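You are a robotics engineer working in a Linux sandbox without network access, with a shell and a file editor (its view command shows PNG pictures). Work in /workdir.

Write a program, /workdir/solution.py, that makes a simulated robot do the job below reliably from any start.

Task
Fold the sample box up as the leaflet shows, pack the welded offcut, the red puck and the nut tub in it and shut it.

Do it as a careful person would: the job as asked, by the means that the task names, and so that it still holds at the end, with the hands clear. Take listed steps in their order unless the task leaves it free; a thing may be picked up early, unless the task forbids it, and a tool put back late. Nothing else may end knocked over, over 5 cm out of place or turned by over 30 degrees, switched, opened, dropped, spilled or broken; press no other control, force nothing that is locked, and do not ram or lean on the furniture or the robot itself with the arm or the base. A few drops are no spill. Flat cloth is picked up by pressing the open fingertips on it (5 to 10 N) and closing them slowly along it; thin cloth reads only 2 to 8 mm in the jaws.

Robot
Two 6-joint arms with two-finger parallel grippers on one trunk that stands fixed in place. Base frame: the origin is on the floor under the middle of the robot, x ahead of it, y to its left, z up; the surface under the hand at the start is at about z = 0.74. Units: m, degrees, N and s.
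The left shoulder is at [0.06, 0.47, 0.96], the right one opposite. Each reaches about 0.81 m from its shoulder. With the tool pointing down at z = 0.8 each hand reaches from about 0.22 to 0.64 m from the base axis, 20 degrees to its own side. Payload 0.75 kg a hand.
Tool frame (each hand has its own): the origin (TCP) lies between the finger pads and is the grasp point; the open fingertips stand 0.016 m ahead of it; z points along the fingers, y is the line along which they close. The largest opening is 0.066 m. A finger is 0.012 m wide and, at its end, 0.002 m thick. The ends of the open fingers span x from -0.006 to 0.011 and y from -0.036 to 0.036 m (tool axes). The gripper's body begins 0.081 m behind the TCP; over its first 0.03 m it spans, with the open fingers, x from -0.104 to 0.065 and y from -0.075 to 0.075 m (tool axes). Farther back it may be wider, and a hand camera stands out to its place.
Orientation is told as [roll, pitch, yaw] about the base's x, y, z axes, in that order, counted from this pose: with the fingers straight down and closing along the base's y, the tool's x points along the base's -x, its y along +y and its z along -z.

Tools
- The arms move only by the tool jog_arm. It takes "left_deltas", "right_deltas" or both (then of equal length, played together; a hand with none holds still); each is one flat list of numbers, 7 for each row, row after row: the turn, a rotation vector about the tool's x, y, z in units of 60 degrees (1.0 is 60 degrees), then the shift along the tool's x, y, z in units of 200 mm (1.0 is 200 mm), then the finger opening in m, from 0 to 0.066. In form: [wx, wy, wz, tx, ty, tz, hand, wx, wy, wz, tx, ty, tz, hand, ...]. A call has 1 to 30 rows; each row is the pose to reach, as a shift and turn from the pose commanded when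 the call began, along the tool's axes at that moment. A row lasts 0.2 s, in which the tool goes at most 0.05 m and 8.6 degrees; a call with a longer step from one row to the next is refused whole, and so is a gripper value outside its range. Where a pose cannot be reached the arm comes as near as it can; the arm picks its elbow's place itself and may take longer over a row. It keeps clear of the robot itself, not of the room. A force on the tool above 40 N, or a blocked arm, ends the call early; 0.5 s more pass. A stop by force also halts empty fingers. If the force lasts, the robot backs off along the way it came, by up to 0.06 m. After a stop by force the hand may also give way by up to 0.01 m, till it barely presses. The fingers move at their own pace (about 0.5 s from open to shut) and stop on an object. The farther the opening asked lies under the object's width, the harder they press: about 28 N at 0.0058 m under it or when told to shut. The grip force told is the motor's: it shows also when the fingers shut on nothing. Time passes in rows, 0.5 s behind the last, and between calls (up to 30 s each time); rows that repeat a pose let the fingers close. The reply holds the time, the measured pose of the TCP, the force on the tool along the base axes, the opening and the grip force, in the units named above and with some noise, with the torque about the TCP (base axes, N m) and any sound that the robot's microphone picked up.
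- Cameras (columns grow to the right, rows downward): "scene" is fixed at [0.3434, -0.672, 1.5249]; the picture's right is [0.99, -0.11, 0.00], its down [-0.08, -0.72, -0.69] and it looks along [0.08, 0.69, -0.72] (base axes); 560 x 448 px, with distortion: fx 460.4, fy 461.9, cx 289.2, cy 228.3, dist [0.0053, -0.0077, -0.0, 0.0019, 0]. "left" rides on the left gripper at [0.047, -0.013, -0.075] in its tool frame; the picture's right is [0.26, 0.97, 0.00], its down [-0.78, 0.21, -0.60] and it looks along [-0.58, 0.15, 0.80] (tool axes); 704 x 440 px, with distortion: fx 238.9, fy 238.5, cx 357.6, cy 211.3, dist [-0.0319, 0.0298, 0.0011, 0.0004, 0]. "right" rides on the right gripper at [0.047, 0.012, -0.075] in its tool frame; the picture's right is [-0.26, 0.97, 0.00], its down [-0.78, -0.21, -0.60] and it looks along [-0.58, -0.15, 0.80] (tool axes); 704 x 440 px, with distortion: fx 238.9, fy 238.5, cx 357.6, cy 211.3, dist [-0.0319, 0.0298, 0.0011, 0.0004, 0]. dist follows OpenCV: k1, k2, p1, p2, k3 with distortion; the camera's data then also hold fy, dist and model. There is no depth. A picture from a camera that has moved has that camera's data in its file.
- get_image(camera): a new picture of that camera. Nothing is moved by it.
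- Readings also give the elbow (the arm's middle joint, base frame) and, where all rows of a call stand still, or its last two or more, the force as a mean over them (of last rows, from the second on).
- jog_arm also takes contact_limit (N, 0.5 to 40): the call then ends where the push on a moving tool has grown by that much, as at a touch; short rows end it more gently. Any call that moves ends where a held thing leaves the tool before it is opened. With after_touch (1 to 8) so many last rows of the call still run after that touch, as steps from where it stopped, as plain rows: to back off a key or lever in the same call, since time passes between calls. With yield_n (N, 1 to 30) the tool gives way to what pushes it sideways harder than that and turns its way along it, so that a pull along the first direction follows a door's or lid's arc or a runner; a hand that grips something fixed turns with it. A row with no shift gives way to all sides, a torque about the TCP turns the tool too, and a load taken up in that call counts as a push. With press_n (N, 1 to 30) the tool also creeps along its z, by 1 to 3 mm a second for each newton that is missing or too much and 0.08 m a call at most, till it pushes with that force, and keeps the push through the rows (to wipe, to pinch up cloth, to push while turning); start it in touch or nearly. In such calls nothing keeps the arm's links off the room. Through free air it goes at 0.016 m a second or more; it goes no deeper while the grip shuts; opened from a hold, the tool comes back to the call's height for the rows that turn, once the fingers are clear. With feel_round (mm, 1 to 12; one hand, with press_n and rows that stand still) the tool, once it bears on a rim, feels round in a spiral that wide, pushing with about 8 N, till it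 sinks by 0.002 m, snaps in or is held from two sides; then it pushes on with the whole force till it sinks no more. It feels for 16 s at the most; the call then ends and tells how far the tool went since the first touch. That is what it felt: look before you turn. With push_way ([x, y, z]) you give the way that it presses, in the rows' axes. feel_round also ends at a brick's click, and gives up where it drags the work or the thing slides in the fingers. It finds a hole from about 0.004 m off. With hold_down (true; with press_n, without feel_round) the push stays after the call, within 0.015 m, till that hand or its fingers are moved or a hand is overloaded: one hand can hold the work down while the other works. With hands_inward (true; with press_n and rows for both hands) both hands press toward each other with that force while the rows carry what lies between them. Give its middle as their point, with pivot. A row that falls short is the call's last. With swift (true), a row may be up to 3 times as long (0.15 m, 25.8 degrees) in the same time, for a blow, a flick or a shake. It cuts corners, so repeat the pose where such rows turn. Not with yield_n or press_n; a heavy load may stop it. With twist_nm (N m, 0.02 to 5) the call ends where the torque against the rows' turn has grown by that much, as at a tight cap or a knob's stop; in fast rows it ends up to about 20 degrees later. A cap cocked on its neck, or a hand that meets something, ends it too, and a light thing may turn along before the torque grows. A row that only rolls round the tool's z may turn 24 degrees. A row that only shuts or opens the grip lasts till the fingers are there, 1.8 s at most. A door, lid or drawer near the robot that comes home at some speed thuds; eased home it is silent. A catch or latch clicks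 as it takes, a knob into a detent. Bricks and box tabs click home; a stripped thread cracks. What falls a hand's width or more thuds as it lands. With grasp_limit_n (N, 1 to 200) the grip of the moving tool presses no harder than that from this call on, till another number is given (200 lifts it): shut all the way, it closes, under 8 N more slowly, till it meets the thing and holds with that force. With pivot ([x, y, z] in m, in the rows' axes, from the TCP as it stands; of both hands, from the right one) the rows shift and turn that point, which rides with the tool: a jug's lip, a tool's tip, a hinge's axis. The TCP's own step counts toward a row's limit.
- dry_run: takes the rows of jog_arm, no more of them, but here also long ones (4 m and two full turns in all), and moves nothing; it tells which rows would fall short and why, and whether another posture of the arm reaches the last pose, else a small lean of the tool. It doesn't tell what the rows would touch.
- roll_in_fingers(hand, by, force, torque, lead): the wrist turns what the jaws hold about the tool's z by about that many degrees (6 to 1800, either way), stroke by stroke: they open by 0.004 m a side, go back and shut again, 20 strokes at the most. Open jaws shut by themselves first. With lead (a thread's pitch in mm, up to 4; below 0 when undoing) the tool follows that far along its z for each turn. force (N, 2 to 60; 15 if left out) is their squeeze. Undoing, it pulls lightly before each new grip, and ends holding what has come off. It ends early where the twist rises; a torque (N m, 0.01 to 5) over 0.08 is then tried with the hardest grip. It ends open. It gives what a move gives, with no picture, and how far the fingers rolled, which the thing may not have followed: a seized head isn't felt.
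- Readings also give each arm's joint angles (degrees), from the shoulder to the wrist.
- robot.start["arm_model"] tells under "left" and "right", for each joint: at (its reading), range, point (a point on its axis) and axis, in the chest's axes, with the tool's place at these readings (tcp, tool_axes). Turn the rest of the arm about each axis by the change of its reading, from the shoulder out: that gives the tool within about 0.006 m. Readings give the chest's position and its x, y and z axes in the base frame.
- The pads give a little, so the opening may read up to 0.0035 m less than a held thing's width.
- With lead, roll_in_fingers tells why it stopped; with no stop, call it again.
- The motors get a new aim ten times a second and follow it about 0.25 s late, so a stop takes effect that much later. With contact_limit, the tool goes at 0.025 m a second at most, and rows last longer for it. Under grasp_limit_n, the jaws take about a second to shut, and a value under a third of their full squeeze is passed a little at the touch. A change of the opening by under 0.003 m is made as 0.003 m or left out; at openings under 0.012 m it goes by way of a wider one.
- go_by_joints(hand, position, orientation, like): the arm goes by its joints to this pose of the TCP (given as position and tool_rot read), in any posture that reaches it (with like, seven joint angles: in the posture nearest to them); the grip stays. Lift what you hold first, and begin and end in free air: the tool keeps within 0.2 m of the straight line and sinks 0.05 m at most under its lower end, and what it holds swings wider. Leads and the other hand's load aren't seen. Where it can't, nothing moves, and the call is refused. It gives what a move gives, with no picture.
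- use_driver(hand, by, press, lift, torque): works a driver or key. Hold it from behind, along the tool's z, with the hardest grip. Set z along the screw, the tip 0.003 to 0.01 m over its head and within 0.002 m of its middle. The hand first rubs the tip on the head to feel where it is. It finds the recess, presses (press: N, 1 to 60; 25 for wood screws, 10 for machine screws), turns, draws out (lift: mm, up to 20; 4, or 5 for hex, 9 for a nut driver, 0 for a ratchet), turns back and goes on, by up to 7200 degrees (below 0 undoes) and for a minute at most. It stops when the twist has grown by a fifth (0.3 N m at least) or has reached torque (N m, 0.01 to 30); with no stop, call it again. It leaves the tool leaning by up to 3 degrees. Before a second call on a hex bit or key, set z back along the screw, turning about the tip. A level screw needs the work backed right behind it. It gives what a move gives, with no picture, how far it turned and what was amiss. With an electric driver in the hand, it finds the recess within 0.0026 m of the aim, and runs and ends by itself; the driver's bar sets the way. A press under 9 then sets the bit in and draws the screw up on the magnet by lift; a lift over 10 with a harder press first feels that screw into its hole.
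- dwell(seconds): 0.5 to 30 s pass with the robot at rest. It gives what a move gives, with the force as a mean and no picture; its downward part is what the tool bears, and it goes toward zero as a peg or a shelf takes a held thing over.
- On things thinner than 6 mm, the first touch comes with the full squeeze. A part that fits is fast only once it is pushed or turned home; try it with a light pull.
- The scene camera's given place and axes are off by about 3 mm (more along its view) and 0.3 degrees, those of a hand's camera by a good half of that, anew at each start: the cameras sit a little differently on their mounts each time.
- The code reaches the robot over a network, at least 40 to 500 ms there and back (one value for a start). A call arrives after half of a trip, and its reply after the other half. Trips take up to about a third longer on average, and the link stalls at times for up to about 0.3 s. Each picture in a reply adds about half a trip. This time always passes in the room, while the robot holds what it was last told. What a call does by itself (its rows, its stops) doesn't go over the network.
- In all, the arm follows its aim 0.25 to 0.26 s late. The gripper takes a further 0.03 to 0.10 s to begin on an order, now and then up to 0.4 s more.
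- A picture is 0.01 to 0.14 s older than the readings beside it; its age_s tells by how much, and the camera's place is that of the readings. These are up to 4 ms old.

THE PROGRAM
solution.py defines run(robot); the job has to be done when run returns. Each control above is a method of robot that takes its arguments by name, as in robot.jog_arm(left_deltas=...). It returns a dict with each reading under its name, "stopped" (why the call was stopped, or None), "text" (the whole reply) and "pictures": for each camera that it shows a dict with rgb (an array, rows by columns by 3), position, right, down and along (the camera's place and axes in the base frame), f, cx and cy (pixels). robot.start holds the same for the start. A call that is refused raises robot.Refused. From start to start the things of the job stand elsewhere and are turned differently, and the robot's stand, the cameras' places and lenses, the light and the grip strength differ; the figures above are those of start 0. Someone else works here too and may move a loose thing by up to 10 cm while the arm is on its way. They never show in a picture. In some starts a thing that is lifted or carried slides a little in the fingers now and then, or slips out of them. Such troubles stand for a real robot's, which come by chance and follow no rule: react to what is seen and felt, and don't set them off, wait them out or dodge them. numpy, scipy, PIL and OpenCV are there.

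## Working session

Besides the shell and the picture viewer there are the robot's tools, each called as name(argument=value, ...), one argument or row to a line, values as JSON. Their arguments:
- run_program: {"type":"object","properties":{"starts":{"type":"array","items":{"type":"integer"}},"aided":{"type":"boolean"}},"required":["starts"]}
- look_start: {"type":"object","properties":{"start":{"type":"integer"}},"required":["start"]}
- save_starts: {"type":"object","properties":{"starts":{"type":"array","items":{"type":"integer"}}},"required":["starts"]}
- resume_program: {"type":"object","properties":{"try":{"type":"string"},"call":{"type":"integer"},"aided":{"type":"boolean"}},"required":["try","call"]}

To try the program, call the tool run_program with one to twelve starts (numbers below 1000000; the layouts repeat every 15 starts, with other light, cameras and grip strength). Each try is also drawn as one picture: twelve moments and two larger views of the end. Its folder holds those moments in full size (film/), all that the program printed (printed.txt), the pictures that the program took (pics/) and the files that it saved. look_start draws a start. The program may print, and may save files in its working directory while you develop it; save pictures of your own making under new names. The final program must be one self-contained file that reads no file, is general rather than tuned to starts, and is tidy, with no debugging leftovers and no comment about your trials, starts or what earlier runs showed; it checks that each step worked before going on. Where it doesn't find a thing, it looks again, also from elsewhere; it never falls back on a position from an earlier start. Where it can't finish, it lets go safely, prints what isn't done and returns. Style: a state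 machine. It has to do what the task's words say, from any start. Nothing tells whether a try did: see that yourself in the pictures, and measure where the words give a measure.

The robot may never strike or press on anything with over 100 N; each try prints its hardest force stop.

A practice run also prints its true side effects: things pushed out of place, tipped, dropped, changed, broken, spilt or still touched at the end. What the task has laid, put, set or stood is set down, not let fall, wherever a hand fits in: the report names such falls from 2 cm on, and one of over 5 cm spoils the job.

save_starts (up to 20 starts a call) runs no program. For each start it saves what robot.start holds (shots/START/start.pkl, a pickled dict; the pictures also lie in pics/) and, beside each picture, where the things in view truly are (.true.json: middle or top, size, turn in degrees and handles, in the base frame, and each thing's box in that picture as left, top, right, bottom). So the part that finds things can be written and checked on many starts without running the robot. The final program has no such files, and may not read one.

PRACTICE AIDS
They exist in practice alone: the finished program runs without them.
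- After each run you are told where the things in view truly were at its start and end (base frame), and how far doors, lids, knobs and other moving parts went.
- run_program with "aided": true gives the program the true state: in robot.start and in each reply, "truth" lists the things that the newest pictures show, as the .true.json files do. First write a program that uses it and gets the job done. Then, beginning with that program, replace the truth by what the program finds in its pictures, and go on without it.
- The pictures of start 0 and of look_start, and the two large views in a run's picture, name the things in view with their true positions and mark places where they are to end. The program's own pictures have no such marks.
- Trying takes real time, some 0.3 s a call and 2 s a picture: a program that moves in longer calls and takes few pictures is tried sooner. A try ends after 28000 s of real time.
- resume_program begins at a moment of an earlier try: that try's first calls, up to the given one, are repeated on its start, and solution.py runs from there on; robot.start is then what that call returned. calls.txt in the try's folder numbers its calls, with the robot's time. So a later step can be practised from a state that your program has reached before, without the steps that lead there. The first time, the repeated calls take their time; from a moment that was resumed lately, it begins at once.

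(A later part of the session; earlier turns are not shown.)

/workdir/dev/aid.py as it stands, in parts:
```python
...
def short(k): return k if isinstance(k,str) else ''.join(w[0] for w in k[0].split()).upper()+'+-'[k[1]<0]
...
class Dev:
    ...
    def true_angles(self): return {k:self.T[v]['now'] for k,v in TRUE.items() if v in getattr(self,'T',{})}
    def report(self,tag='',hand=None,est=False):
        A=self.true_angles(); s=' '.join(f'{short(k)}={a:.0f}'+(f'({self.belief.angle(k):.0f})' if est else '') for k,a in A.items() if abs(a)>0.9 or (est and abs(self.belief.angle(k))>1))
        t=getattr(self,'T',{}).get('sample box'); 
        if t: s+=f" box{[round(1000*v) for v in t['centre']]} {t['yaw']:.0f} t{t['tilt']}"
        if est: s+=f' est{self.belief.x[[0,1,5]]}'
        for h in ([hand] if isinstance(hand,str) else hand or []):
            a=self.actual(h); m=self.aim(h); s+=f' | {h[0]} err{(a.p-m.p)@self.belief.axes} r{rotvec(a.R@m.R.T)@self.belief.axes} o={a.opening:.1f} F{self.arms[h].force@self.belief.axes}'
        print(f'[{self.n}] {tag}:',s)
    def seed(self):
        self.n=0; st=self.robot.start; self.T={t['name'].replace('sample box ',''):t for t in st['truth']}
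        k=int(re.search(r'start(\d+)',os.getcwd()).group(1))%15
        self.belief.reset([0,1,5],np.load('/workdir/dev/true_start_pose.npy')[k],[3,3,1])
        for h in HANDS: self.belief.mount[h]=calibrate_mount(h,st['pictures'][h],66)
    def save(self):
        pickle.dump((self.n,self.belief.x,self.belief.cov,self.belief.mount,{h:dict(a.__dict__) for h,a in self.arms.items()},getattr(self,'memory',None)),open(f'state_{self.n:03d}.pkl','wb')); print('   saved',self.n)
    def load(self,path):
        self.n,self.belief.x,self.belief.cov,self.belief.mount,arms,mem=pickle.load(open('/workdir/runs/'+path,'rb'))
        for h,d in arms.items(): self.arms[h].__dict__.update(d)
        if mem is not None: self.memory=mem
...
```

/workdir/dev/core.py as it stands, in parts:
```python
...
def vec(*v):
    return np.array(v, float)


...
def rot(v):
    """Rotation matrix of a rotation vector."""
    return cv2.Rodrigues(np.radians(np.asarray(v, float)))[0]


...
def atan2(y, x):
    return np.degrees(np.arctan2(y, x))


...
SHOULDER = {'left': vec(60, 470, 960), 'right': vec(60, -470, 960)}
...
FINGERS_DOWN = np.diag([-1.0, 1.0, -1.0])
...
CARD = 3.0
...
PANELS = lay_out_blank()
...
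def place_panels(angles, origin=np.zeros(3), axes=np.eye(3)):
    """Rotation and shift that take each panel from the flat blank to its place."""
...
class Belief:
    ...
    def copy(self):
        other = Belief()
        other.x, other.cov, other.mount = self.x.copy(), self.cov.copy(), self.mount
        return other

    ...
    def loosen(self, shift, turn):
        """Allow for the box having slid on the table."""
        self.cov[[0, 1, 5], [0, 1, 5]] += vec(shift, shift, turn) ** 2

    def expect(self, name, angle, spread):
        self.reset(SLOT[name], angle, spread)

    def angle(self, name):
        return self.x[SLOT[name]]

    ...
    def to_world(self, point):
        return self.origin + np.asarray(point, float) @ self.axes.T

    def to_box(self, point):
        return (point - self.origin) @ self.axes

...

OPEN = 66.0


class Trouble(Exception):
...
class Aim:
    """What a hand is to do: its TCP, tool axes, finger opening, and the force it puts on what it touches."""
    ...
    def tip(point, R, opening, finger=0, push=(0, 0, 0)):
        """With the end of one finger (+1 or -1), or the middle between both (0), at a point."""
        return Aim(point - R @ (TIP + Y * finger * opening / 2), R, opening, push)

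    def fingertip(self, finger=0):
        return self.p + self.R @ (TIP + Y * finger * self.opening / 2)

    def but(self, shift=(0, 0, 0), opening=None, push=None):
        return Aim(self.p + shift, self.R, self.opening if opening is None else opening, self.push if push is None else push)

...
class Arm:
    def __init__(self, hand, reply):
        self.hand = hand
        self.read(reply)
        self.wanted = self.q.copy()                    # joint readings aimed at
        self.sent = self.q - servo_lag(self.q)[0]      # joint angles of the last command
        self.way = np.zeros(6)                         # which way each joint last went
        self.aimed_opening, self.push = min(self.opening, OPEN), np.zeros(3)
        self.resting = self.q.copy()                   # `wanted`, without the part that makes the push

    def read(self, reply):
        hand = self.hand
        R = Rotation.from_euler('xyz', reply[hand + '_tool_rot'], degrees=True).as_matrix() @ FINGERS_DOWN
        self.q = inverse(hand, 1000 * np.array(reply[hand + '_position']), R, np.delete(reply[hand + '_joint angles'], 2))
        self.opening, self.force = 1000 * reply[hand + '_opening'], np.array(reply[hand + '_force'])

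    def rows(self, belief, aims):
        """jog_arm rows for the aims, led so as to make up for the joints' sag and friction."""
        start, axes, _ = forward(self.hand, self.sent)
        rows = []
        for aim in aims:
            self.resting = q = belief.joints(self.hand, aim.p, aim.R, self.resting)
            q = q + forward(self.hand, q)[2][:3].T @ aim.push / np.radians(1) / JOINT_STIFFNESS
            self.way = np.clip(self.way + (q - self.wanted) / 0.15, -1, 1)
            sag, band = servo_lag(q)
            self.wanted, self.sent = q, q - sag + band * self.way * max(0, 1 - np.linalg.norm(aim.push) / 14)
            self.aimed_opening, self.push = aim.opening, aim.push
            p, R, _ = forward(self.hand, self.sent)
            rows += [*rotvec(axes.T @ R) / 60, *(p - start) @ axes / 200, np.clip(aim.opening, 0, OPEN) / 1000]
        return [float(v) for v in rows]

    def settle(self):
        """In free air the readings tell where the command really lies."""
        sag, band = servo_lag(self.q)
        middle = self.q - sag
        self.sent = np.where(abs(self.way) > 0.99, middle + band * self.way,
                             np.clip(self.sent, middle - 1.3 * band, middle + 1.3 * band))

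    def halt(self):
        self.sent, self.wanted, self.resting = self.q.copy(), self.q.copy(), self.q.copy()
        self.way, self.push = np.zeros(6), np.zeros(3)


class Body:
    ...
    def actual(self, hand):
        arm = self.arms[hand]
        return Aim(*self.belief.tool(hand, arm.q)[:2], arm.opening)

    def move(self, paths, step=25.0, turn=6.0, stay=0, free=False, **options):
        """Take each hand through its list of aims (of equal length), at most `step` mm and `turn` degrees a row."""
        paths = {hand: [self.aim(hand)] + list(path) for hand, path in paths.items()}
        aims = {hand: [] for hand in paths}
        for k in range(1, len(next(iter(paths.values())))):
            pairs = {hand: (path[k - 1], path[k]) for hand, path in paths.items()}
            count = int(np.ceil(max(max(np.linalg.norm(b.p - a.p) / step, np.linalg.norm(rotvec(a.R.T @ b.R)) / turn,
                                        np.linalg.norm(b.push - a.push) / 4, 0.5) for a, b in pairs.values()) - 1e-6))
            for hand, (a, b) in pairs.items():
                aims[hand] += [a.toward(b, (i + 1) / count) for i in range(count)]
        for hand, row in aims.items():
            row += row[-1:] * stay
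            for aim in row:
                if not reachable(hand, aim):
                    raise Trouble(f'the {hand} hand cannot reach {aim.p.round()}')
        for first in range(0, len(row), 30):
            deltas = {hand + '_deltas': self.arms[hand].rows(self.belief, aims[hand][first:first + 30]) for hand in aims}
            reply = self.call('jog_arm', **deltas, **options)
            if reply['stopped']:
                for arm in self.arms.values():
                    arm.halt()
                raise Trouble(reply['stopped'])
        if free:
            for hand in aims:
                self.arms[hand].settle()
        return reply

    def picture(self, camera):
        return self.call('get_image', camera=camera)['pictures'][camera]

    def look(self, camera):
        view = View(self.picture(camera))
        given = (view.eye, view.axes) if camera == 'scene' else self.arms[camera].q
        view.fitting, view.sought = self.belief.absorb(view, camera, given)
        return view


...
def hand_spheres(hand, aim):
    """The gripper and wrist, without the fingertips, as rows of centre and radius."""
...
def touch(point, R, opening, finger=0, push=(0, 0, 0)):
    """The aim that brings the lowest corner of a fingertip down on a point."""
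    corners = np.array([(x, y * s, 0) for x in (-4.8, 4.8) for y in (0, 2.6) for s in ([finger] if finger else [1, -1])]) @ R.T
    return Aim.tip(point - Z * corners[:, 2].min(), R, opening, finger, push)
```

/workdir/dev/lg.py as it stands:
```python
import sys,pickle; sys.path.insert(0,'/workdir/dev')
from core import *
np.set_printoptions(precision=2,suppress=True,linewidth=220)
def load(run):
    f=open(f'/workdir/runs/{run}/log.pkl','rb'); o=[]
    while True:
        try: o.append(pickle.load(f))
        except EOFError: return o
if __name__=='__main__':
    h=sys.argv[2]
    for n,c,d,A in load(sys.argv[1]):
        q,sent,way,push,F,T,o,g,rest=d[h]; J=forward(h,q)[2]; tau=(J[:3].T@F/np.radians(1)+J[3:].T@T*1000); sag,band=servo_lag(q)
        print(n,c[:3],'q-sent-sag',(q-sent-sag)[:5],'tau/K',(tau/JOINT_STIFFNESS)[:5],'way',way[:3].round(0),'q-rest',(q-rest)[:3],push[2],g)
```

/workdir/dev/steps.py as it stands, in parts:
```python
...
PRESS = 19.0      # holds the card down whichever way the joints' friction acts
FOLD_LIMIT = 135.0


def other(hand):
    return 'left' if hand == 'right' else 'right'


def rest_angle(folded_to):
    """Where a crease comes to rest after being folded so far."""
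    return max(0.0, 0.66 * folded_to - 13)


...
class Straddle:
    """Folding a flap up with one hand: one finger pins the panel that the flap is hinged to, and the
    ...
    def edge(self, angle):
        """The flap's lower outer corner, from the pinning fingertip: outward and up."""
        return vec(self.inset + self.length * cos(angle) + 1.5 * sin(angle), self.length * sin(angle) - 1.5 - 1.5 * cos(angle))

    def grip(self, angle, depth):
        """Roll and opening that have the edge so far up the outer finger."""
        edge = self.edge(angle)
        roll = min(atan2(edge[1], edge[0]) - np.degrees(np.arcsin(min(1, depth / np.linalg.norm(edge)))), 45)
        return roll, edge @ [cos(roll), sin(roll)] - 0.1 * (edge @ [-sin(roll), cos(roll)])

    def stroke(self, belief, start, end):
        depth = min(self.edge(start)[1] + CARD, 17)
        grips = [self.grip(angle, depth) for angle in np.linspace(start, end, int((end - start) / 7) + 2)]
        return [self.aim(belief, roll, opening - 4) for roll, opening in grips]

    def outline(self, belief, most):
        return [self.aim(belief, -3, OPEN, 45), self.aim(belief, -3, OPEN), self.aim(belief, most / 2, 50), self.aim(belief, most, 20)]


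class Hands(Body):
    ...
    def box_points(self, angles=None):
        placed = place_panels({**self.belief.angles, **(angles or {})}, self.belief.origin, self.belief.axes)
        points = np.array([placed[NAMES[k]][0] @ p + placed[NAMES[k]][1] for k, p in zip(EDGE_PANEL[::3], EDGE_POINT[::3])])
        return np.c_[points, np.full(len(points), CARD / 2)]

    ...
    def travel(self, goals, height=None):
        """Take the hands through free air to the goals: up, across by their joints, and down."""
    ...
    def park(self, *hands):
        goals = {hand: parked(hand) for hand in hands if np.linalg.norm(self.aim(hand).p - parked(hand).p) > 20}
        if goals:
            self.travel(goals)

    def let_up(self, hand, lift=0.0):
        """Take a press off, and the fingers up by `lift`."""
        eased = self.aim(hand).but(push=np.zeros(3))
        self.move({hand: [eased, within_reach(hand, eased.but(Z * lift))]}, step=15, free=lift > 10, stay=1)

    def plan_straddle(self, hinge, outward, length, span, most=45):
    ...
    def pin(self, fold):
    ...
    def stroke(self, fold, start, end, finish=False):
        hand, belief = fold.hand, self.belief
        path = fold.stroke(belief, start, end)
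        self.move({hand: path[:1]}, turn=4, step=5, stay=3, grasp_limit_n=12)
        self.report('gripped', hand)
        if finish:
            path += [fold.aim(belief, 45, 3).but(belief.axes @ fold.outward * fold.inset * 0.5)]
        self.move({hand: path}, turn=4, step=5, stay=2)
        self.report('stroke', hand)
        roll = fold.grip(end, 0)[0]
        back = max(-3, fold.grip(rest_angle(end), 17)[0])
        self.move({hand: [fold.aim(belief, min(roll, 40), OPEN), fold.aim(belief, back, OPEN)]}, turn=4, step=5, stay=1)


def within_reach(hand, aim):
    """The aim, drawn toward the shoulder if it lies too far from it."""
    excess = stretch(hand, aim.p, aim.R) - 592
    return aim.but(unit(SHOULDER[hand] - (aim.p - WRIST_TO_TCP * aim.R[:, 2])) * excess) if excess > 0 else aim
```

resume_program(
  try="021_start13",
  call=21,
  aided=true,
)

```text
start 13: the program ran to its end; ended at 63 s after 20 calls; force stops 0; side effects: none; picture: runs/023_start13/film.png
truly, at the start (base frame, m): sample box middle [0.418, -0.005, 0.741], turned -11.0 degrees; welded offcut middle [0.452, -0.307, 0.751], turned 140.0 degrees; sample box inside top [0.418, -0.003, 0.743], turned -11.0 degrees; red puck middle [0.405, -0.23, 0.75], turned -86.0 degrees; nut tub middle [0.454, 0.294, 0.753], turned -41.0 degrees; sample box left back ear middle [0.333, 0.091, 0.741], turned to 0.0 degrees (shut 90.0, open 0.0); sample box left lid wing middle [0.357, 0.163, 0.741], turned to 0.0 degrees (shut 90.0, open 0.0); sample box left side middle [0.317, 0.015, 0.741], turned to 0.0 degrees (shut 90.0, open 0.0); sample box back wall middle [0.433, 0.071, 0.741], turned to -0.0 degrees (shut 90.0, open 0.0); sample box inner wall middle [0.394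, -0.124, 0.741], turned to 0.0 degrees (shut 90.0, open 0.0); sample box lid middle [0.447, 0.142, 0.741], turned to -0.0 degrees (shut 90.0, open 0.0); sample box wall top middle [0.398, -0.103, 0.741], turned to -0.0 degrees (shut 90.0, open 0.0); sample box front wall middle [0.402, -0.081, 0.741], turned to -0.0 degrees (shut 90.0, open 0.0); sample box lid flap middle [0.461, 0.209, 0.741], turned to 0.0 degrees (shut 90.0, open 0.0); sample box left front ear middle [0.302, -0.062, 0.741], turned to 0.0 degrees (shut 90.0, open 0.0); sample box right front ear middle [0.503, -0.102, 0.741], turned to -0.0 degrees (shut 90.0, open 0.0)
truly, at the end (base frame, m): sample box middle [0.417, -0.006, 0.742], turned -12.0 degrees; welded offcut middle [0.452, -0.307, 0.751], turned 140.0 degrees; sample box inside top [0.417, -0.004, 0.743], turned -12.0 degrees; red puck middle [0.405, -0.23, 0.75], turned -86.0 degrees; nut tub middle [0.454, 0.294, 0.753], turned -41.0 degrees; sample box right side middle [0.517, -0.027, 0.742], turned to 0.0 degrees (shut 90.0, open 0.0); sample box right front ear middle [0.501, -0.103, 0.742], turned to 0.0 degrees (shut 90.0, open 0.0); sample box front wall middle [0.401, -0.082, 0.742], turned to 0.0 degrees (shut 90.0, open 0.0); sample box right back ear middle [0.532, 0.049, 0.742], turned to 0.0 degrees (shut 90.0, open 0.0); sample box wall top middle [0.397, -0.103, 0.742], turned to -0.0 degrees (shut 90.0, open 0.0); sample box inner wall middle [0.392, -0.124, 0.742], turned to -0.0 degrees (shut 90.0, open 0.0); sample box back wall middle [0.432, 0.07, 0.742], turned to 0.0 degrees (shut 90.0, open 0.0); sample box left side middle [0.329, 0.012, 0.759], turned to 73.9 degrees (shut 90.0, open 0.0); sample box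 right lid wing middle [0.539, 0.125, 0.742], turned to -0.0 degrees (shut 90.0, open 0.0); sample box left front ear middle [0.314, -0.065, 0.759], turned to -0.1 degrees (shut 90.0, open 0.0); sample box lid middle [0.447, 0.141, 0.742], turned to 0.0 degrees (shut 90.0, open 0.0)
truly, parts that move: sample box left back ear turns from 90 (shut) to 0 (open) degrees: 0 at the start, -0.1 to 0 on the way, -0.1 at the end; sample box left lid wing turns from 90 (shut) to 0 (open) degrees: 0 at the start, 0 to 0 on the way, 0 at the end; sample box left side turns from 90 (shut) to 0 (open) degrees: 0 at the start, 0 to 73.9 on the way, 73.9 at the end; sample box back wall turns from 90 (shut) to 0 (open) degrees: -0 at the start, -0 to -0 on the way, 0 at the end; sample box inner wall turns from 90 (shut) to 0 (open) degrees: 0 at the start, 0 to 0 on the way, -0 at the end; sample box lid turns from 90 (shut) to 0 (open) degrees: -0 at the start, -0 to -0 on the way, 0 at the end; sample box wall top turns from 90 (shut) to 0 (open) degrees: -0 at the start, -0 to -0 on the way, -0 at the end; sample box front wall turns from 90 (shut) to 0 (open) degrees: -0 at the start, -0 to -0 on the way, 0 at the end
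```

```bash
cd /workdir; cat > p.sh <<'EOF'
#!/bin/bash
# print the printed.txt of the newest N runs
for d in $(ls -d runs/* | tail -${1:-1}); do echo "== $d"; grep -v '^ *$' $d/printed.txt | cut -c1-${2:-230}; done
EOF
chmod +x p.sh; ./p.sh
```

```text
== runs/023_start13
25 hover A 11.09 B 13.33 boxz 0.742 F [2.1 1.4 5.6] o 66.0 est z [740.  -0.   0.]
26 push 0 A 3.41 B 5.65 boxz 0.741 F [-6.7 -5.4  5.2] o 66.0 est z [740.  -0.   0.]
27 push 8 A 3.35 B 4.83 boxz 0.741 F [1.8 1.4 6.3] o 65.8 est z [740.  -0.   0.]
28 push 14 A 3.21 B 4.57 boxz 0.741 F [7.  5.5 8.7] o 65.60000000000001 est z [740.  -0.   0.]
29 push 20 A 3.25 B 4.18 boxz 0.741 F [ 5.   4.6 12.9] o 65.4 est z [740.  -0.   0.]
30 push 26 A 2.86 B 2.91 boxz 0.741 F [ 3.7  4.1 17.4] o 65.0 est z [740.  -0.   0.]
31 looked A 2.86 B 2.89 boxz 0.741 F [ 3.7  4.1 17.4] o 65.0 est z [740.  -0.   0.]
34 hover A 12.87 B 2.74 boxz 0.742 F [-15.5 -11.8   4.3] o 66.0 est z [740.  -0.  -0.]
35 push 0 A 10.54 B 0.96 boxz 0.742 F [-14.4 -12.1   6.7] o 65.9 est z [740.  -0.  -0.]
36 push 8 A 9.77 B 0.73 boxz 0.742 F [4.6 2.9 5.6] o 66.0 est z [740.  -0.  -0.]
37 push 14 A 9.08 B 0.49 boxz 0.742 F [4.8 2.7 7.5] o 66.0 est z [740.  -0.  -0.]
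38 push 20 A 8.82 B 0.33 boxz 0.742 F [16.3 10.3 12. ] o 66.0 est z [740.  -0.  -0.]
39 push 26 A 8.62 B 0.25 boxz 0.742 F [14.2 11.4 16.4] o 66.0 est z [740.  -0.  -0.]
40 looked A 8.64 B 0.26 boxz 0.742 F [14.2 11.4 16.4] o 66.0 est z [740.  -0.  -0.]
```

```bash
cd /workdir
python3 - <<'EOF'
import re
p='/workdir/dev/core.py'; s=open(p).read()
s=s.replace("""        self.resting = self.q.copy()                   # `wanted`, without the part that makes the push
""","""        self.resting = self.q.copy()                   # `wanted`, without the part that makes the push
        self.lead = np.zeros(6)                        # added to the command to overcome a load
""")
s=s.replace("""self.wanted, self.sent = q, q - sag + band""","""self.wanted, self.sent = q, q + self.lead - sag + band""")
s=s.replace("""                             np.clip(self.sent, middle - 1.3 * band, middle + 1.3 * band))
""","""                             np.clip(self.sent, middle - 1.3 * band, middle + 1.3 * band))
        self.wanted = self.q.copy()

    def lean_in(self, gain=0.9):
        \"\"\"Lead the command by what a load has held the joints back.\"\"\"
        self.lead = np.clip(self.lead + gain * (self.resting - self.q), -MOST_LEAD, MOST_LEAD)
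""")
s=s.replace("""        self.way, self.push = np.zeros(6), np.zeros(3)
""","""        self.way, self.push, self.lead = np.zeros(6), np.zeros(3), np.zeros(6)
""")
s=s.replace("""OPEN = 66.0
""","""OPEN = 66.0
MOST_LEAD = vec(3, 0.7, 0.7, 1.5, 1.5, 1)
""")
s=s.replace("""        paths = {hand: [self.aim(hand)] + list(path) for hand, path in paths.items()}
""","""        paths = {hand: [self.aim(hand)] + list(path) for hand, path in paths.items()}
        if free:
            for hand in paths:
                self.arms[hand].lead = np.zeros(6)
""")
s=s.replace("""    def picture(self, camera):
        return self.call""","""    def miss(self, hand):
        return np.linalg.norm(self.actual(hand).p - self.aim(hand).p)

    def reach(self, goals, within=1.5, **options):
        \"\"\"Move through free air, and correct until the hands are there.\"\"\"
        for _ in range(3):
            self.move({hand: [goal] for hand, goal in goals.items()}, free=True, **options)
            goals = {hand: goal for hand, goal in goals.items() if self.miss(hand) > within}
            if not goals:
                break

    def shove(self, paths, **options):
        \"\"\"Move against a light load, making up after each leg for how far the hands were held back.\"\"\"
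        for legs in zip(*paths.values()):
            self.move(dict(zip(paths, legs)), **options)
            for hand in paths:
                self.arms[hand].lean_in()

    def picture(self, camera):
        return self.call""")
open(p,'w').write(s)

p='/workdir/dev/steps.py'; s=open(p).read()
s=s.replace("FOLD_LIMIT = 135.0\n","FOLD_LIMIT = 135.0\nLEVEL = -1.0      # the roll at which one fingertip is on the card and the other just over the table\n")
s=s.replace("-3, OPEN","LEVEL, OPEN").replace("back = max(-3,","back = max(LEVEL,")
s=s.replace("""        roll = min(atan2(edge[1], edge[0]) - np.degrees(np.arcsin(min(1, depth / np.linalg.norm(edge)))), 45)""",
"""        roll = np.clip(atan2(edge[1], edge[0]) - np.degrees(np.arcsin(min(1, depth / np.linalg.norm(edge)))), LEVEL, 45)""")
s=s.replace("""        return [self.aim(belief, roll, opening - 4) for roll, opening in grips]""",
"""        return [self.aim(belief, roll, opening - squeeze) for (roll, opening), squeeze in zip(grips, np.linspace(4, 8, len(grips)))]""")
s=s.replace("self.aim(belief, most, 20)]","self.aim(belief, most, 45), self.aim(belief, most, 3)]")
s=s.replace("""        self.move({hand: [fold.aim(belief, LEVEL, OPEN, 8, 0)]}, step=15, stay=1, free=True)
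""","""        self.reach({hand: fold.aim(belief, LEVEL, OPEN, 8, 0)}, step=15)
""")
s=s.replace("""

def within_reach(""","""
    def plan_hold(self, hand, spot, others):
        \"\"\"How a hand can press both open fingertips on a spot and leave room for the other hand's aims.\"\"\"
        point = self.belief.to_world(spot + Z * CARD)
        obstacles = np.r_[self.box_points(), np.concatenate([hand_spheres(other(hand), aim) for aim in others])]
        options = []
        for lean, swing in itertools.product((15, 25, 35, 45, 55), (-45, -30, -15, 0, 15, 30, 45)):
            aim = touch(point, leaning(hand, point, lean, swing), OPEN, push=-Z * PRESS)
            options.append((min(self.room(hand, [aim, aim.but(Z * 45)], obstacles), 40) - 0.2 * lean - 0.1 * abs(swing), aim))
        return max(options, key=lambda o: o[0])

    def hold(self, hand, spot, others):
        eased = {'push': np.zeros(3)}
        self.travel({hand: self.plan_hold(hand, spot, others)[1].but(Z * 45, **eased)})
        self.look(hand)
        room, aim = self.plan_hold(hand, spot, others)
        self.reach({hand: aim.but(Z * 8, **eased)}, within=3, step=15)
        self.move({hand: [aim.but(**eased), aim]}, step=4, stay=1)
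        self.belief.loosen(1, 0.5)
        self.look(hand)
        self.report(f'hold {room:.0f}', hand, True)

    def ear_point(self, name, angle):
        \"\"\"Where the middle of the closed fingers is, level with an ear's top edge, when they push the ear to an angle.\"\"\"
        R, t = place_panels({**self.belief.angles, name: angle}, self.belief.origin, self.belief.axes)[name]
        pivot = PANELS[name].pivot
        return R @ vec(name[1] * 116, pivot[1] + np.sign(pivot[1]) * 29, -9) + t

    def ear_path(self, hand, name, angles, lean):
        R = leaning(hand, self.ear_point(name, 70), lean)
        return [Aim.tip(self.ear_point(name, angle) + R[:, 2] * 19, R, 0) for angle in angles]

    def plan_ear(self, hand, name):
        obstacles = self.box_points({name: 60})
        return max((5, 10, 15, 20, 25, 30, 35), key=lambda lean: min(self.room(hand, self.ear_path(hand, name, (-15, 70, 150), lean), obstacles), 25) - 0.5 * lean)

    def fold_ear(self, hand, name):
        belief = self.belief
        lean = self.plan_ear(hand, name)
        start = belief.angle(name) - 16
        self.travel({hand: self.ear_path(hand, name, [start], lean)[0].but(Z * 40)})
        self.look(hand)
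        self.reach({hand: self.ear_path(hand, name, [start], lean)[0]}, within=3, step=15)
        self.report(f'ear lean {lean}', hand, True)
        for first, last in ((start, 70), (70, 125), (125, 150)):
            self.shove({hand: [self.ear_path(hand, name, np.linspace(first, last, 5)[1:], lean)]}, step=8)
            self.report('pushed', hand)
        self.move({hand: [self.ear_path(hand, name, [120], lean)[0], self.ear_path(hand, name, [110], lean)[0].but(Z * 45)]}, step=12, free=True)
        belief.expect(name, 72, 8)
        belief.expect(PANELS[name].parent, belief.angle(PANELS[name].parent), 4)
        self.look(hand)
        self.report('ear', hand, True)


def leaning(hand, point, lean, swing=0.0):
    \"\"\"Tool axes with the wrist leaned from over a point toward the shoulder, or `swing` beside that way.\"\"\"
    way = point - SHOULDER[hand]
    return rot(Z * (atan2(way[1], way[0]) + swing)) @ rot(-Y * lean) @ FINGERS_DOWN


def within_reach(""")
s=s.replace("        self.report('gripped', hand)\n","")
open(p,'w').write(s)
EOF
cat > solution.py <<'EOF'
import sys; sys.path.insert(0,'/workdir/dev')
from aid import *
from steps import *
class D(Dev,Hands): pass
def run(robot):
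    try: job(robot)
    except Trouble as e: print('TROUBLE',e)
    print(' '*3000)
def job(robot):
    b=D(robot); b.load('021_start13/state_021.pkl'); B=b.belief
    s=1; n=('side',s)
    f=b.plan_straddle(vec(84*s,0,0),X*s,37,25); print(f.__dict__)
    b.pin(f); b.report('pinned',f.hand,True)
    for end in (38,68,135):
        b.stroke(f,B.angle(n),end,end==135); B.loosen(2,1); B.expect(n,rest_angle(end),6); b.look(f.hand); b.report('rest',f.hand,True)
    b.let_up(f.hand,60); b.save()
    h='right'; ears=[('front ear',s) for s in (1,-1)]
    b.park(h)
    b.hold('left',vec(0,20,0),sum((b.ear_path(h,n,(-15,70,150),b.plan_ear(h,n)) for n in ears),[])); b.save()
    for n in ears: b.fold_ear(h,n)
    b.save()
EOF
```

```text
(no output)
```

resume_program(
  try="021_start13",
  call=21,
  aided=true,
)

```text
start 13: the program ran to its end; ended at 56 s after 13 calls; force stops 0; side effects: labbox is still touched; labbox right side is still touched; picture: runs/024_start13/film.png
truly, at the start (base frame, m): sample box middle [0.418, -0.005, 0.741], turned -11.0 degrees; welded offcut middle [0.452, -0.307, 0.751], turned 140.0 degrees; sample box inside top [0.418, -0.003, 0.743], turned -11.0 degrees; red puck middle [0.405, -0.23, 0.75], turned -86.0 degrees; nut tub middle [0.454, 0.294, 0.753], turned -41.0 degrees; sample box left back ear middle [0.333, 0.091, 0.741], turned to 0.0 degrees (shut 90.0, open 0.0); sample box left lid wing middle [0.357, 0.163, 0.741], turned to 0.0 degrees (shut 90.0, open 0.0); sample box left side middle [0.317, 0.015, 0.741], turned to 0.0 degrees (shut 90.0, open 0.0); sample box back wall middle [0.433, 0.071, 0.741], turned to -0.0 degrees (shut 90.0, open 0.0); sample box inner wall middle [0.394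, -0.124, 0.741], turned to 0.0 degrees (shut 90.0, open 0.0); sample box lid middle [0.447, 0.142, 0.741], turned to -0.0 degrees (shut 90.0, open 0.0); sample box wall top middle [0.398, -0.103, 0.741], turned to -0.0 degrees (shut 90.0, open 0.0); sample box front wall middle [0.402, -0.081, 0.741], turned to -0.0 degrees (shut 90.0, open 0.0); sample box lid flap middle [0.461, 0.209, 0.741], turned to 0.0 degrees (shut 90.0, open 0.0); sample box left front ear middle [0.302, -0.062, 0.741], turned to 0.0 degrees (shut 90.0, open 0.0); sample box right front ear middle [0.503, -0.102, 0.741], turned to -0.0 degrees (shut 90.0, open 0.0)
truly, at the end (base frame, m): sample box middle [0.415, -0.007, 0.741], turned -12.0 degrees; welded offcut middle [0.452, -0.307, 0.751], turned 140.0 degrees; sample box inside top [0.415, -0.005, 0.743], turned -12.0 degrees; nut tub middle [0.454, 0.294, 0.753], turned -41.0 degrees; sample box right side middle [0.515, -0.029, 0.742], turned to 1.3 degrees (shut 90.0, open 0.0); sample box right front ear middle [0.498, -0.105, 0.742], turned to 0.0 degrees (shut 90.0, open 0.0); sample box front wall middle [0.398, -0.083, 0.742], turned to 0.0 degrees (shut 90.0, open 0.0); sample box wall top middle [0.393, -0.104, 0.742], turned to 0.0 degrees (shut 90.0, open 0.0); sample box right back ear middle [0.531, 0.047, 0.742], turned to 0.0 degrees (shut 90.0, open 0.0); sample box inner wall middle [0.389, -0.125, 0.742], turned to -0.0 degrees (shut 90.0, open 0.0); sample box back wall middle [0.431, 0.069, 0.741], turned to 0.0 degrees (shut 90.0, open 0.0); sample box left side middle [0.328, 0.012, 0.759], turned to 73.8 degrees (shut 90.0, open 0.0); sample box left front ear middle [0.311, -0.064, 0.759], turned to -0.1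 degrees (shut 90.0, open 0.0); sample box right lid wing middle [0.538, 0.123, 0.742], turned to 0.0 degrees (shut 90.0, open 0.0); sample box lid middle [0.447, 0.14, 0.742], turned to 0.0 degrees (shut 90.0, open 0.0); sample box left back ear middle [0.344, 0.087, 0.759], turned to -0.1 degrees (shut 90.0, open 0.0)
truly, parts that move: sample box left back ear turns from 90 (shut) to 0 (open) degrees: 0 at the start, -0.1 to 0 on the way, -0.1 at the end; sample box left lid wing turns from 90 (shut) to 0 (open) degrees: 0 at the start, 0 to 0 on the way, 0 at the end; sample box left side turns from 90 (shut) to 0 (open) degrees: 0 at the start, 0 to 73.9 on the way, 73.8 at the end; sample box back wall turns from 90 (shut) to 0 (open) degrees: -0 at the start, -0 to -0 on the way, 0 at the end; sample box inner wall turns from 90 (shut) to 0 (open) degrees: 0 at the start, 0 to 0 on the way, -0 at the end; sample box lid turns from 90 (shut) to 0 (open) degrees: -0 at the start, -0 to -0 on the way, 0 at the end; sample box wall top turns from 90 (shut) to 0 (open) degrees: -0 at the start, -0 to -0 on the way, 0 at the end; sample box front wall turns from 90 (shut) to 0 (open) degrees: -0 at the start, -0 to -0 on the way, 0 at the end
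```

```bash
cd /workdir; ./p.sh
```

```text
== runs/024_start13
{'hand': 'right', 'hinge': array([ 84., -25.,   0.]), 'outward': array([1., 0., 0.]), 'length': 37, 'lean': -25, 'flip': 1, 'inset': 24.5}
[29] pinned: S-=74(75) box[417, -5, 741] -12 t0 est[415.3  -4.1 -11.7] | r err[-0.5 -0.2 -0.1] r[-0.3  1.1 -1.1] o=65.4 F[-3.6 -3.6 11.7]
[31] stroke: S-=74 box[416, -6, 741] -12 t0 | r err[-0.3 -1.2 -1. ] r[-0.8  1.3 -1.5] o=49.4 F[ 8.4 13.  12.2]
[33] rest: S+=0(1) S-=74(75) box[414, -6, 741] -12 t0 est[412.7  -4.9 -12.3] | r err[-2.1 -2.9 -0.1] r[-0.9  1.3 -1.1] o=65.9 F[ -8.2 -10.3  17.8]
TROUBLE the right hand cannot reach [478. -55. 769.]
```

```bash
cd /workdir; cat >> dev/aid.py <<'EOF'
def tips(b,h,tag=''):
    a=b.actual(h); o=[]; B=b.belief
    for fi in (-1,1):
        c=B.to_box(np.array([(x,y*fi,0) for x in (-4.8,4.8) for y in (0,2.6)])@a.R.T+a.fingertip(fi))
        o.append(np.r_[B.to_box(a.fingertip(fi))[:2],c[:,2].min()])
    A=' '.join(f'{short(k)}={v:.0f}' for k,v in b.true_angles().items() if abs(v)>0.9)
    t=b.T['sample box']
    print(f'[{b.n}]',tag,o[0],o[1],f"o={a.opening:.1f}/{b.arms[h].aimed_opening:.1f} g={b.last[h+'_grasp_force']}",'F',b.arms[h].force@B.axes,A,[round(1000*v) for v in t['centre']],t['yaw'])
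EOF
cat > solution.py <<'EOF'
import sys; sys.path.insert(0,'/workdir/dev')
from aid import *
from steps import *
class D(Dev,Hands): pass
def run(robot):
    try: job(robot)
    except Trouble as e: print('TROUBLE',e)
    print(' '*3000)
def job(robot):
    b=D(robot); b.load('021_start13/state_021.pkl'); B=b.belief
    s=1; n=('side',s)
    f=b.plan_straddle(vec(84*s,0,0),X*s,37,25); h=f.hand
    b.pin(f); b.save(); tips(b,h,'pinned')
    path=f.stroke(B,0,38)
    b.move({h:path[:1]},turn=4,step=5,stay=3,grasp_limit_n=12); tips(b,h,'grip'); b.look(h)
    for a in path[1:]:
        b.move({h:[a]},turn=4,step=5); tips(b,h,'roll')
    b.look(h)
EOF
```

```text
(no output)
```

resume_program(
  try="021_start13",
  call=21,
  aided=true,
)

```text
start 13: the program crashed; ended at 46 s after 6 calls; force stops 0; side effects: labbox is still touched; picture: runs/025_start13/film.png
truly, at the start (base frame, m): sample box middle [0.418, -0.005, 0.741], turned -11.0 degrees; welded offcut middle [0.452, -0.307, 0.751], turned 140.0 degrees; sample box inside top [0.418, -0.003, 0.743], turned -11.0 degrees; red puck middle [0.405, -0.23, 0.75], turned -86.0 degrees; nut tub middle [0.454, 0.294, 0.753], turned -41.0 degrees; sample box left back ear middle [0.333, 0.091, 0.741], turned to 0.0 degrees (shut 90.0, open 0.0); sample box left lid wing middle [0.357, 0.163, 0.741], turned to 0.0 degrees (shut 90.0, open 0.0); sample box left side middle [0.317, 0.015, 0.741], turned to 0.0 degrees (shut 90.0, open 0.0); sample box back wall middle [0.433, 0.071, 0.741], turned to -0.0 degrees (shut 90.0, open 0.0); sample box inner wall middle [0.394, -0.124, 0.741], turned to 0.0 degrees (shut 90.0, open 0.0); sample box lid middle [0.447, 0.142, 0.741], turned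 to -0.0 degrees (shut 90.0, open 0.0); sample box wall top middle [0.398, -0.103, 0.741], turned to -0.0 degrees (shut 90.0, open 0.0); sample box front wall middle [0.402, -0.081, 0.741], turned to -0.0 degrees (shut 90.0, open 0.0); sample box lid flap middle [0.461, 0.209, 0.741], turned to 0.0 degrees (shut 90.0, open 0.0); sample box left front ear middle [0.302, -0.062, 0.741], turned to 0.0 degrees (shut 90.0, open 0.0); sample box right front ear middle [0.503, -0.102, 0.741], turned to -0.0 degrees (shut 90.0, open 0.0)
truly, at the end (base frame, m): sample box middle [0.417, -0.006, 0.741], turned -12.0 degrees; welded offcut middle [0.452, -0.307, 0.751], turned 140.0 degrees; sample box inside top [0.417, -0.004, 0.743], turned -12.0 degrees; nut tub middle [0.454, 0.294, 0.753], turned -41.0 degrees; sample box right side middle [0.517, -0.026, 0.742], turned to 0.0 degrees (shut 90.0, open 0.0); sample box right front ear middle [0.501, -0.103, 0.742], turned to 0.0 degrees (shut 90.0, open 0.0); sample box front wall middle [0.401, -0.082, 0.742], turned to 0.0 degrees (shut 90.0, open 0.0); sample box wall top middle [0.397, -0.103, 0.742], turned to -0.0 degrees (shut 90.0, open 0.0); sample box right back ear middle [0.532, 0.049, 0.742], turned to 0.0 degrees (shut 90.0, open 0.0); sample box inner wall middle [0.392, -0.124, 0.742], turned to -0.0 degrees (shut 90.0, open 0.0); sample box back wall middle [0.432, 0.07, 0.741], turned to -0.0 degrees (shut 90.0, open 0.0); sample box left side middle [0.329, 0.012, 0.759], turned to 73.9 degrees (shut 90.0, open 0.0); sample box left front ear middle [0.314, -0.064, 0.759], turned to -0.1 degrees (shut 90.0, open 0.0); sample box right lid wing middle [0.539, 0.125, 0.742], turned to 0.0 degrees (shut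 90.0, open 0.0); sample box lid middle [0.447, 0.141, 0.742], turned to 0.0 degrees (shut 90.0, open 0.0); sample box left back ear middle [0.345, 0.088, 0.759], turned to -0.1 degrees (shut 90.0, open 0.0)
truly, parts that move: sample box left back ear turns from 90 (shut) to 0 (open) degrees: 0 at the start, -0.1 to 0 on the way, -0.1 at the end; sample box left lid wing turns from 90 (shut) to 0 (open) degrees: 0 at the start, 0 to 0 on the way, 0 at the end; sample box left side turns from 90 (shut) to 0 (open) degrees: 0 at the start, 0 to 73.9 on the way, 73.9 at the end; sample box back wall turns from 90 (shut) to 0 (open) degrees: -0 at the start, -0 to -0 on the way, -0 at the end; sample box inner wall turns from 90 (shut) to 0 (open) degrees: 0 at the start, 0 to 0 on the way, -0 at the end; sample box lid turns from 90 (shut) to 0 (open) degrees: -0 at the start, -0 to -0 on the way, 0 at the end; sample box wall top turns from 90 (shut) to 0 (open) degrees: -0 at the start, -0 to -0 on the way, -0 at the end; sample box front wall turns from 90 (shut) to 0 (open) degrees: -0 at the start, -0 to -0 on the way, 0 at the end
   saved 27
Traceback (most recent call last):
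  File "solution.py", line 6, in run
    try: job(robot)
         ~~~^^^^^^^
  File "solution.py", line 13, in job
    b.pin(f); b.save(); tips(b,h,'pinned')
                        ~~~~^^^^^^^^^^^^^^
  File "/workdir/dev/aid.py", line 62, in tips
    print(f'[{b.n}]',tag,o[0],o[1],f"o={a.opening:.1f}/{b.arms[h].aimed_opening:.1f} g={b.last[h+'_grasp_force']}",'F',b.arms[h].force@B.axes,A,[round(1000*v) for v in t['centre']],t['yaw'])
                                                                                        ~~~~~~^^^^^^^^^^^^^^^^^^
KeyError: 'right_grasp_force'
```

```bash
cd /workdir; ./p.sh; grep -h "tool_rot\|jog" runs/013_start13/calls.txt | head -3 | cut -c1-200; sed -n 1,60p runs/013_start13/solution.py
```

```text
== runs/025_start13
   saved 27
Traceback (most recent call last):
  File "solution.py", line 6, in run
    try: job(robot)
         ~~~^^^^^^^
  File "solution.py", line 13, in job
    b.pin(f); b.save(); tips(b,h,'pinned')
                        ~~~~^^^^^^^^^^^^^^
  File "/workdir/dev/aid.py", line 62, in tips
    print(f'[{b.n}]',tag,o[0],o[1],f"o={a.opening:.1f}/{b.arms[h].aimed_opening:.1f} g={b.last[h+'_grasp_force']}",'F',b.arms[h].force@B.axes,A,[round(1000*v) for v in t['centre']],t['yaw'])
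                                                                                        ~~~~~~^^^^^^^^^^^^^^^^^^
KeyError: 'right_grasp_force'
1 2.4 s jog_arm
3 4.6 s jog_arm
5 6.2 s jog_arm
import sys; sys.path.insert(0,'/workdir/dev')
from aid import *
def run(robot):
    try: job(robot)
    except Trouble as e: print('TROUBLE',e)
def job(robot):
    b=DevBody(robot); b.seed(); B=b.belief; h='right'; s=-1
    b.move({'left':[Aim([300,330,1000],down(-30),66)],'right':[Aim([400,-60,880],down(60,0),66)]},step=40,turn=8,stay=1,free=True)
    b.look(h); b.report('seen',h,True)
    y0=-10; a=25
    def pose(phi,w,lift=0,push=0,lean=5):
        A=B.axes; out=A@X*s; 
        R0=frame(A@vec(0,sin(lean),-cos(lean)),-A@X)       # +y finger is the outer one for s=-1
        R=rot(A@Y*(-s)*phi)@R0
        return Aim.tip(B.to_world([s*(84-a),y0,3+lift]),R,w,-1,-Z*push)
    b.move({h:[pose(-2,66,25)]},stay=1,free=True); b.look(h); b.report('above',h,True)
    b.move({h:[pose(-2,66,6)]},stay=1,free=True,step=8); b.report('near',h)
    b.move({h:[pose(-2,66,0),pose(-2,66,0,14)]},stay=1,step=3); b.look(h); b.report('pressed',h,True); b.save()
    def at(th,c,squeeze):
        e=vec(a+37*cos(th),37*sin(th)-3+1.5*(1-cos(th))); r=np.linalg.norm(e); d=np.degrees(np.arcsin(c/r))
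        return atan2(e[1],e[0])-d+2*0, r*cos(d)-0.2*c-squeeze
    b.move({h:[pose(-2,58,0,14)]},stay=3,grasp_limit_n=14); b.report('closed',h)
    for th in (5,10,15,20,30,40,50):
        phi,w=at(th,0,4)
        b.move({h:[pose(phi,w,0,14)]},stay=1,turn=2); b.report(f'th{th} phi{phi:.0f} w{w:.0f}',h)
    b.picture(h); b.picture('scene')
    b.move({h:[pose(phi,66,0,14)]},stay=3); b.report('released',h)
    b.move({h:[pose(-2,66,0,14)]},stay=3); b.report('back',h); b.save()
    b.picture(h)
```

```bash
cd /workdir; python3 - <<'EOF'
p='/workdir/dev/core.py'; s=open(p).read()
s=s.replace("""        self.opening, self.force = 1000 * reply[hand + '_opening'], np.array(reply[hand + '_force'])
""","""        self.opening, self.grip = 1000 * reply[hand + '_opening'], reply[hand + '_grasp_force']
        self.force = np.array(reply[hand + '_force'])
""")
open(p,'w').write(s)
p='/workdir/dev/aid.py'; s=open(p).read()
s=s.replace("b.last[h+'_grasp_force']","b.arms[h].grip").replace("    t=b.T['sample box']\n","    t=getattr(b,'T',{}).get('sample box',dict(centre=[],yaw=0))\n")
open(p,'w').write(s)
EOF
cat > solution.py <<'EOF'
import sys; sys.path.insert(0,'/workdir/dev')
from aid import *
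from steps import *
class D(Dev,Hands): pass
def run(robot):
    try: job(robot)
    except Trouble as e: print('TROUBLE',e)
    print(' '*3000)
def job(robot):
    b=D(robot); b.load('025_start13/state_027.pkl'); B=b.belief
    s=1; n=('side',s)
    f=Straddle('right',vec(84,-25,0),X,37,-25,1); h=f.hand
    tips(b,h,'pinned')
    path=f.stroke(B,0,38)
    b.move({h:path[:1]},turn=4,step=5,stay=3,grasp_limit_n=12); tips(b,h,'grip'); b.picture(h)
    for a in path[1:]:
        b.move({h:[a]},turn=4,step=5); tips(b,h,'roll')
    b.look(h)
EOF
```

```text
(no output)
```

resume_program(
  try="025_start13",
  call=27,
  aided=true,
)

```text
start 13: the program ran to its end; ended at 53 s after 9 calls; force stops 0; side effects: labbox is still touched; picture: runs/026_start13/film.png
truly, at the start (base frame, m): sample box middle [0.418, -0.005, 0.741], turned -11.0 degrees; welded offcut middle [0.452, -0.307, 0.751], turned 140.0 degrees; sample box inside top [0.418, -0.003, 0.743], turned -11.0 degrees; red puck middle [0.405, -0.23, 0.75], turned -86.0 degrees; nut tub middle [0.454, 0.294, 0.753], turned -41.0 degrees; sample box left back ear middle [0.333, 0.091, 0.741], turned to 0.0 degrees (shut 90.0, open 0.0); sample box left lid wing middle [0.357, 0.163, 0.741], turned to 0.0 degrees (shut 90.0, open 0.0); sample box left side middle [0.317, 0.015, 0.741], turned to 0.0 degrees (shut 90.0, open 0.0); sample box back wall middle [0.433, 0.071, 0.741], turned to -0.0 degrees (shut 90.0, open 0.0); sample box inner wall middle [0.394, -0.124, 0.741], turned to 0.0 degrees (shut 90.0, open 0.0); sample box lid middle [0.447, 0.142, 0.741], turned to -0.0 degrees (shut 90.0, open 0.0); sample box wall top middle [0.398, -0.103, 0.741], turned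 to -0.0 degrees (shut 90.0, open 0.0); sample box front wall middle [0.402, -0.081, 0.741], turned to -0.0 degrees (shut 90.0, open 0.0); sample box lid flap middle [0.461, 0.209, 0.741], turned to 0.0 degrees (shut 90.0, open 0.0); sample box left front ear middle [0.302, -0.062, 0.741], turned to 0.0 degrees (shut 90.0, open 0.0); sample box right front ear middle [0.503, -0.102, 0.741], turned to -0.0 degrees (shut 90.0, open 0.0)
truly, at the end (base frame, m): sample box middle [0.415, -0.006, 0.741], turned -12.0 degrees; welded offcut middle [0.452, -0.307, 0.751], turned 140.0 degrees; sample box inside top [0.415, -0.005, 0.743], turned -12.0 degrees; nut tub middle [0.454, 0.294, 0.753], turned -41.0 degrees; sample box right side middle [0.515, -0.028, 0.742], turned to 0.0 degrees (shut 90.0, open 0.0); sample box right front ear middle [0.498, -0.105, 0.742], turned to 0.0 degrees (shut 90.0, open 0.0); sample box front wall middle [0.398, -0.082, 0.742], turned to 0.0 degrees (shut 90.0, open 0.0); sample box wall top middle [0.394, -0.104, 0.742], turned to -0.0 degrees (shut 90.0, open 0.0); sample box right back ear middle [0.532, 0.047, 0.742], turned to 0.0 degrees (shut 90.0, open 0.0); sample box inner wall middle [0.389, -0.125, 0.742], turned to -0.0 degrees (shut 90.0, open 0.0); sample box back wall middle [0.432, 0.07, 0.741], turned to -0.0 degrees (shut 90.0, open 0.0); sample box left side middle [0.328, 0.013, 0.759], turned to 73.8 degrees (shut 90.0, open 0.0); sample box left front ear middle [0.311, -0.064, 0.759], turned to -0.1 degrees (shut 90.0, open 0.0); sample box right lid wing middle [0.539, 0.123, 0.742], turned to 0.0 degrees (shut 90.0, open 0.0); sample box left back ear middle [0.345, 0.088, 0.759], turned to -0.1 degrees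 (shut 90.0, open 0.0); sample box lid middle [0.447, 0.14, 0.742], turned to 0.0 degrees (shut 90.0, open 0.0)
truly, parts that move: sample box left back ear turns from 90 (shut) to 0 (open) degrees: 0 at the start, -0.1 to 0 on the way, -0.1 at the end; sample box left lid wing turns from 90 (shut) to 0 (open) degrees: 0 at the start, 0 to 0 on the way, 0 at the end; sample box left side turns from 90 (shut) to 0 (open) degrees: 0 at the start, 0 to 73.9 on the way, 73.8 at the end; sample box back wall turns from 90 (shut) to 0 (open) degrees: -0 at the start, -0 to -0 on the way, -0 at the end; sample box inner wall turns from 90 (shut) to 0 (open) degrees: 0 at the start, 0 to 0 on the way, -0 at the end; sample box lid turns from 90 (shut) to 0 (open) degrees: -0 at the start, -0 to -0 on the way, 0 at the end; sample box wall top turns from 90 (shut) to 0 (open) degrees: -0 at the start, -0 to -0 on the way, -0 at the end; sample box front wall turns from 90 (shut) to 0 (open) degrees: -0 at the start, -0 to -0 on the way, 0 at the end
```

```bash
cd /workdir; ./p.sh
```

```text
== runs/026_start13
[27] pinned [ 57.8 -24.9   3.1] [123.3 -25.8   0.7] o=65.6/66.0 g=0.1 F [ 5.2  6.9 12.4]  [] 0
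[28] grip [ 58.4 -26.3   3.5] [119.3 -27.    1.2] o=61.0/57.7 g=9.4 F [10.4 12.6 11.4] S-=74 [416, -6, 741] -12.0
[30] roll [ 58.2 -26.5   3.2] [119.2 -27.1   2.5] o=61.0/56.8 g=9.1 F [13.2 14.6 10.9] S+=2 S-=74 [416, -6, 741] -12.0
[31] roll [ 58.4 -26.3   3.1] [118.5 -27.    6.9] o=60.2/55.8 g=10.8 F [14.2 15.2 10.5] S+=9 S-=74 [416, -6, 741] -12.0
[32] roll [ 58.4 -27.    2.9] [117.1 -28.   10.6] o=59.2/54.7 g=11.4 F [13.3 14.3 10.4] S+=14 S-=74 [415, -6, 741] -12.0
[33] roll [ 59.1 -27.9   2.8] [112.9 -29.3  13.1] o=54.7/53.3 g=0.0 F [11.4 14.5 12.1] S-=74 [415, -6, 741] -12.0
[34] roll [ 59.1 -27.7   2.7] [108.4 -28.7  15.7] o=50.8/51.8 g=0.0 F [10.8 12.5 13.3] S-=74 [415, -6, 741] -12.0
[35] roll [ 59.  -27.9   2.4] [107.  -28.8  19.3] o=50.6/50.2 g=0.0 F [ 8.1 12.  13.8] S-=74 [415, -6, 741] -12.0
```

```bash
cd /workdir; ls runs/026_start13/pics runs/026_start13/*.jpg; python3 - <<'EOF'
import cv2,glob,numpy as np
fs=sorted(glob.glob('/workdir/runs/026_start13/pics/*right.png'))[-2:]
ims=[cv2.resize(cv2.imread(f)[90:330,230:520],None,fx=2.4,fy=2.4,interpolation=cv2.INTER_CUBIC) for f in fs]
cv2.imwrite('/workdir/v/a.png',np.hstack(ims))
EOF
python3 dev/lg.py 026_start13 right
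```

```text
runs/026_start13/look_036.jpg

runs/026_start13/pics:
036_right.json
036_right.png
039_right.json
039_right.png
047_right.json
047_right.png
28 jog q-sent-sag [-0.32 -2.09 -1.82  0.86 -0.28] tau/K [-1.05 -2.01 -1.8   0.85 -4.59] way [ 1. -1.  1.] q-rest [-0.32  0.25 -0.56] -19.0 9.4
30 jog q-sent-sag [-0.5  -1.79 -2.4   1.08  0.3 ] tau/K [-1.96 -2.06 -1.98  1.01 -5.3 ] way [ 1. -1.  1.] q-rest [-0.5   0.56 -1.13] -19.0 9.1
31 jog q-sent-sag [-0.42 -1.9  -2.34  0.7  -0.16] tau/K [-2.23 -2.04 -2.06  0.78 -5.68] way [ 1. -1.  1.] q-rest [-0.42  0.45 -1.05] -19.0 10.8
32 jog q-sent-sag [-0.44 -2.03 -2.16  0.57 -0.45] tau/K [-2.12 -1.95 -1.98  0.6  -5.39] way [ 1. -1.  1.] q-rest [-0.44  0.32 -0.87] -19.0 11.4
33 jog q-sent-sag [-0.49 -2.07 -2.21  0.83 -0.2 ] tau/K [-1.23 -2.15 -2.08  0.54 -5.69] way [ 1. -1.  1.] q-rest [-0.49  0.28 -0.9 ] -19.0 0.0
34 jog q-sent-sag [-0.39 -2.05 -2.38  1.39 -0.04] tau/K [-1.76 -2.2  -2.03  0.3  -5.45] way [ 1. -1.  1.] q-rest [-0.39  0.3  -1.07] -19.0 0.0
35 jog q-sent-sag [-0.22 -2.16 -2.26  0.99 -0.38] tau/K [-0.42 -2.2  -1.96  0.17 -5.15] way [ 1. -1.  1.] q-rest [-0.22  0.19 -0.93] -19.0 0.0
```

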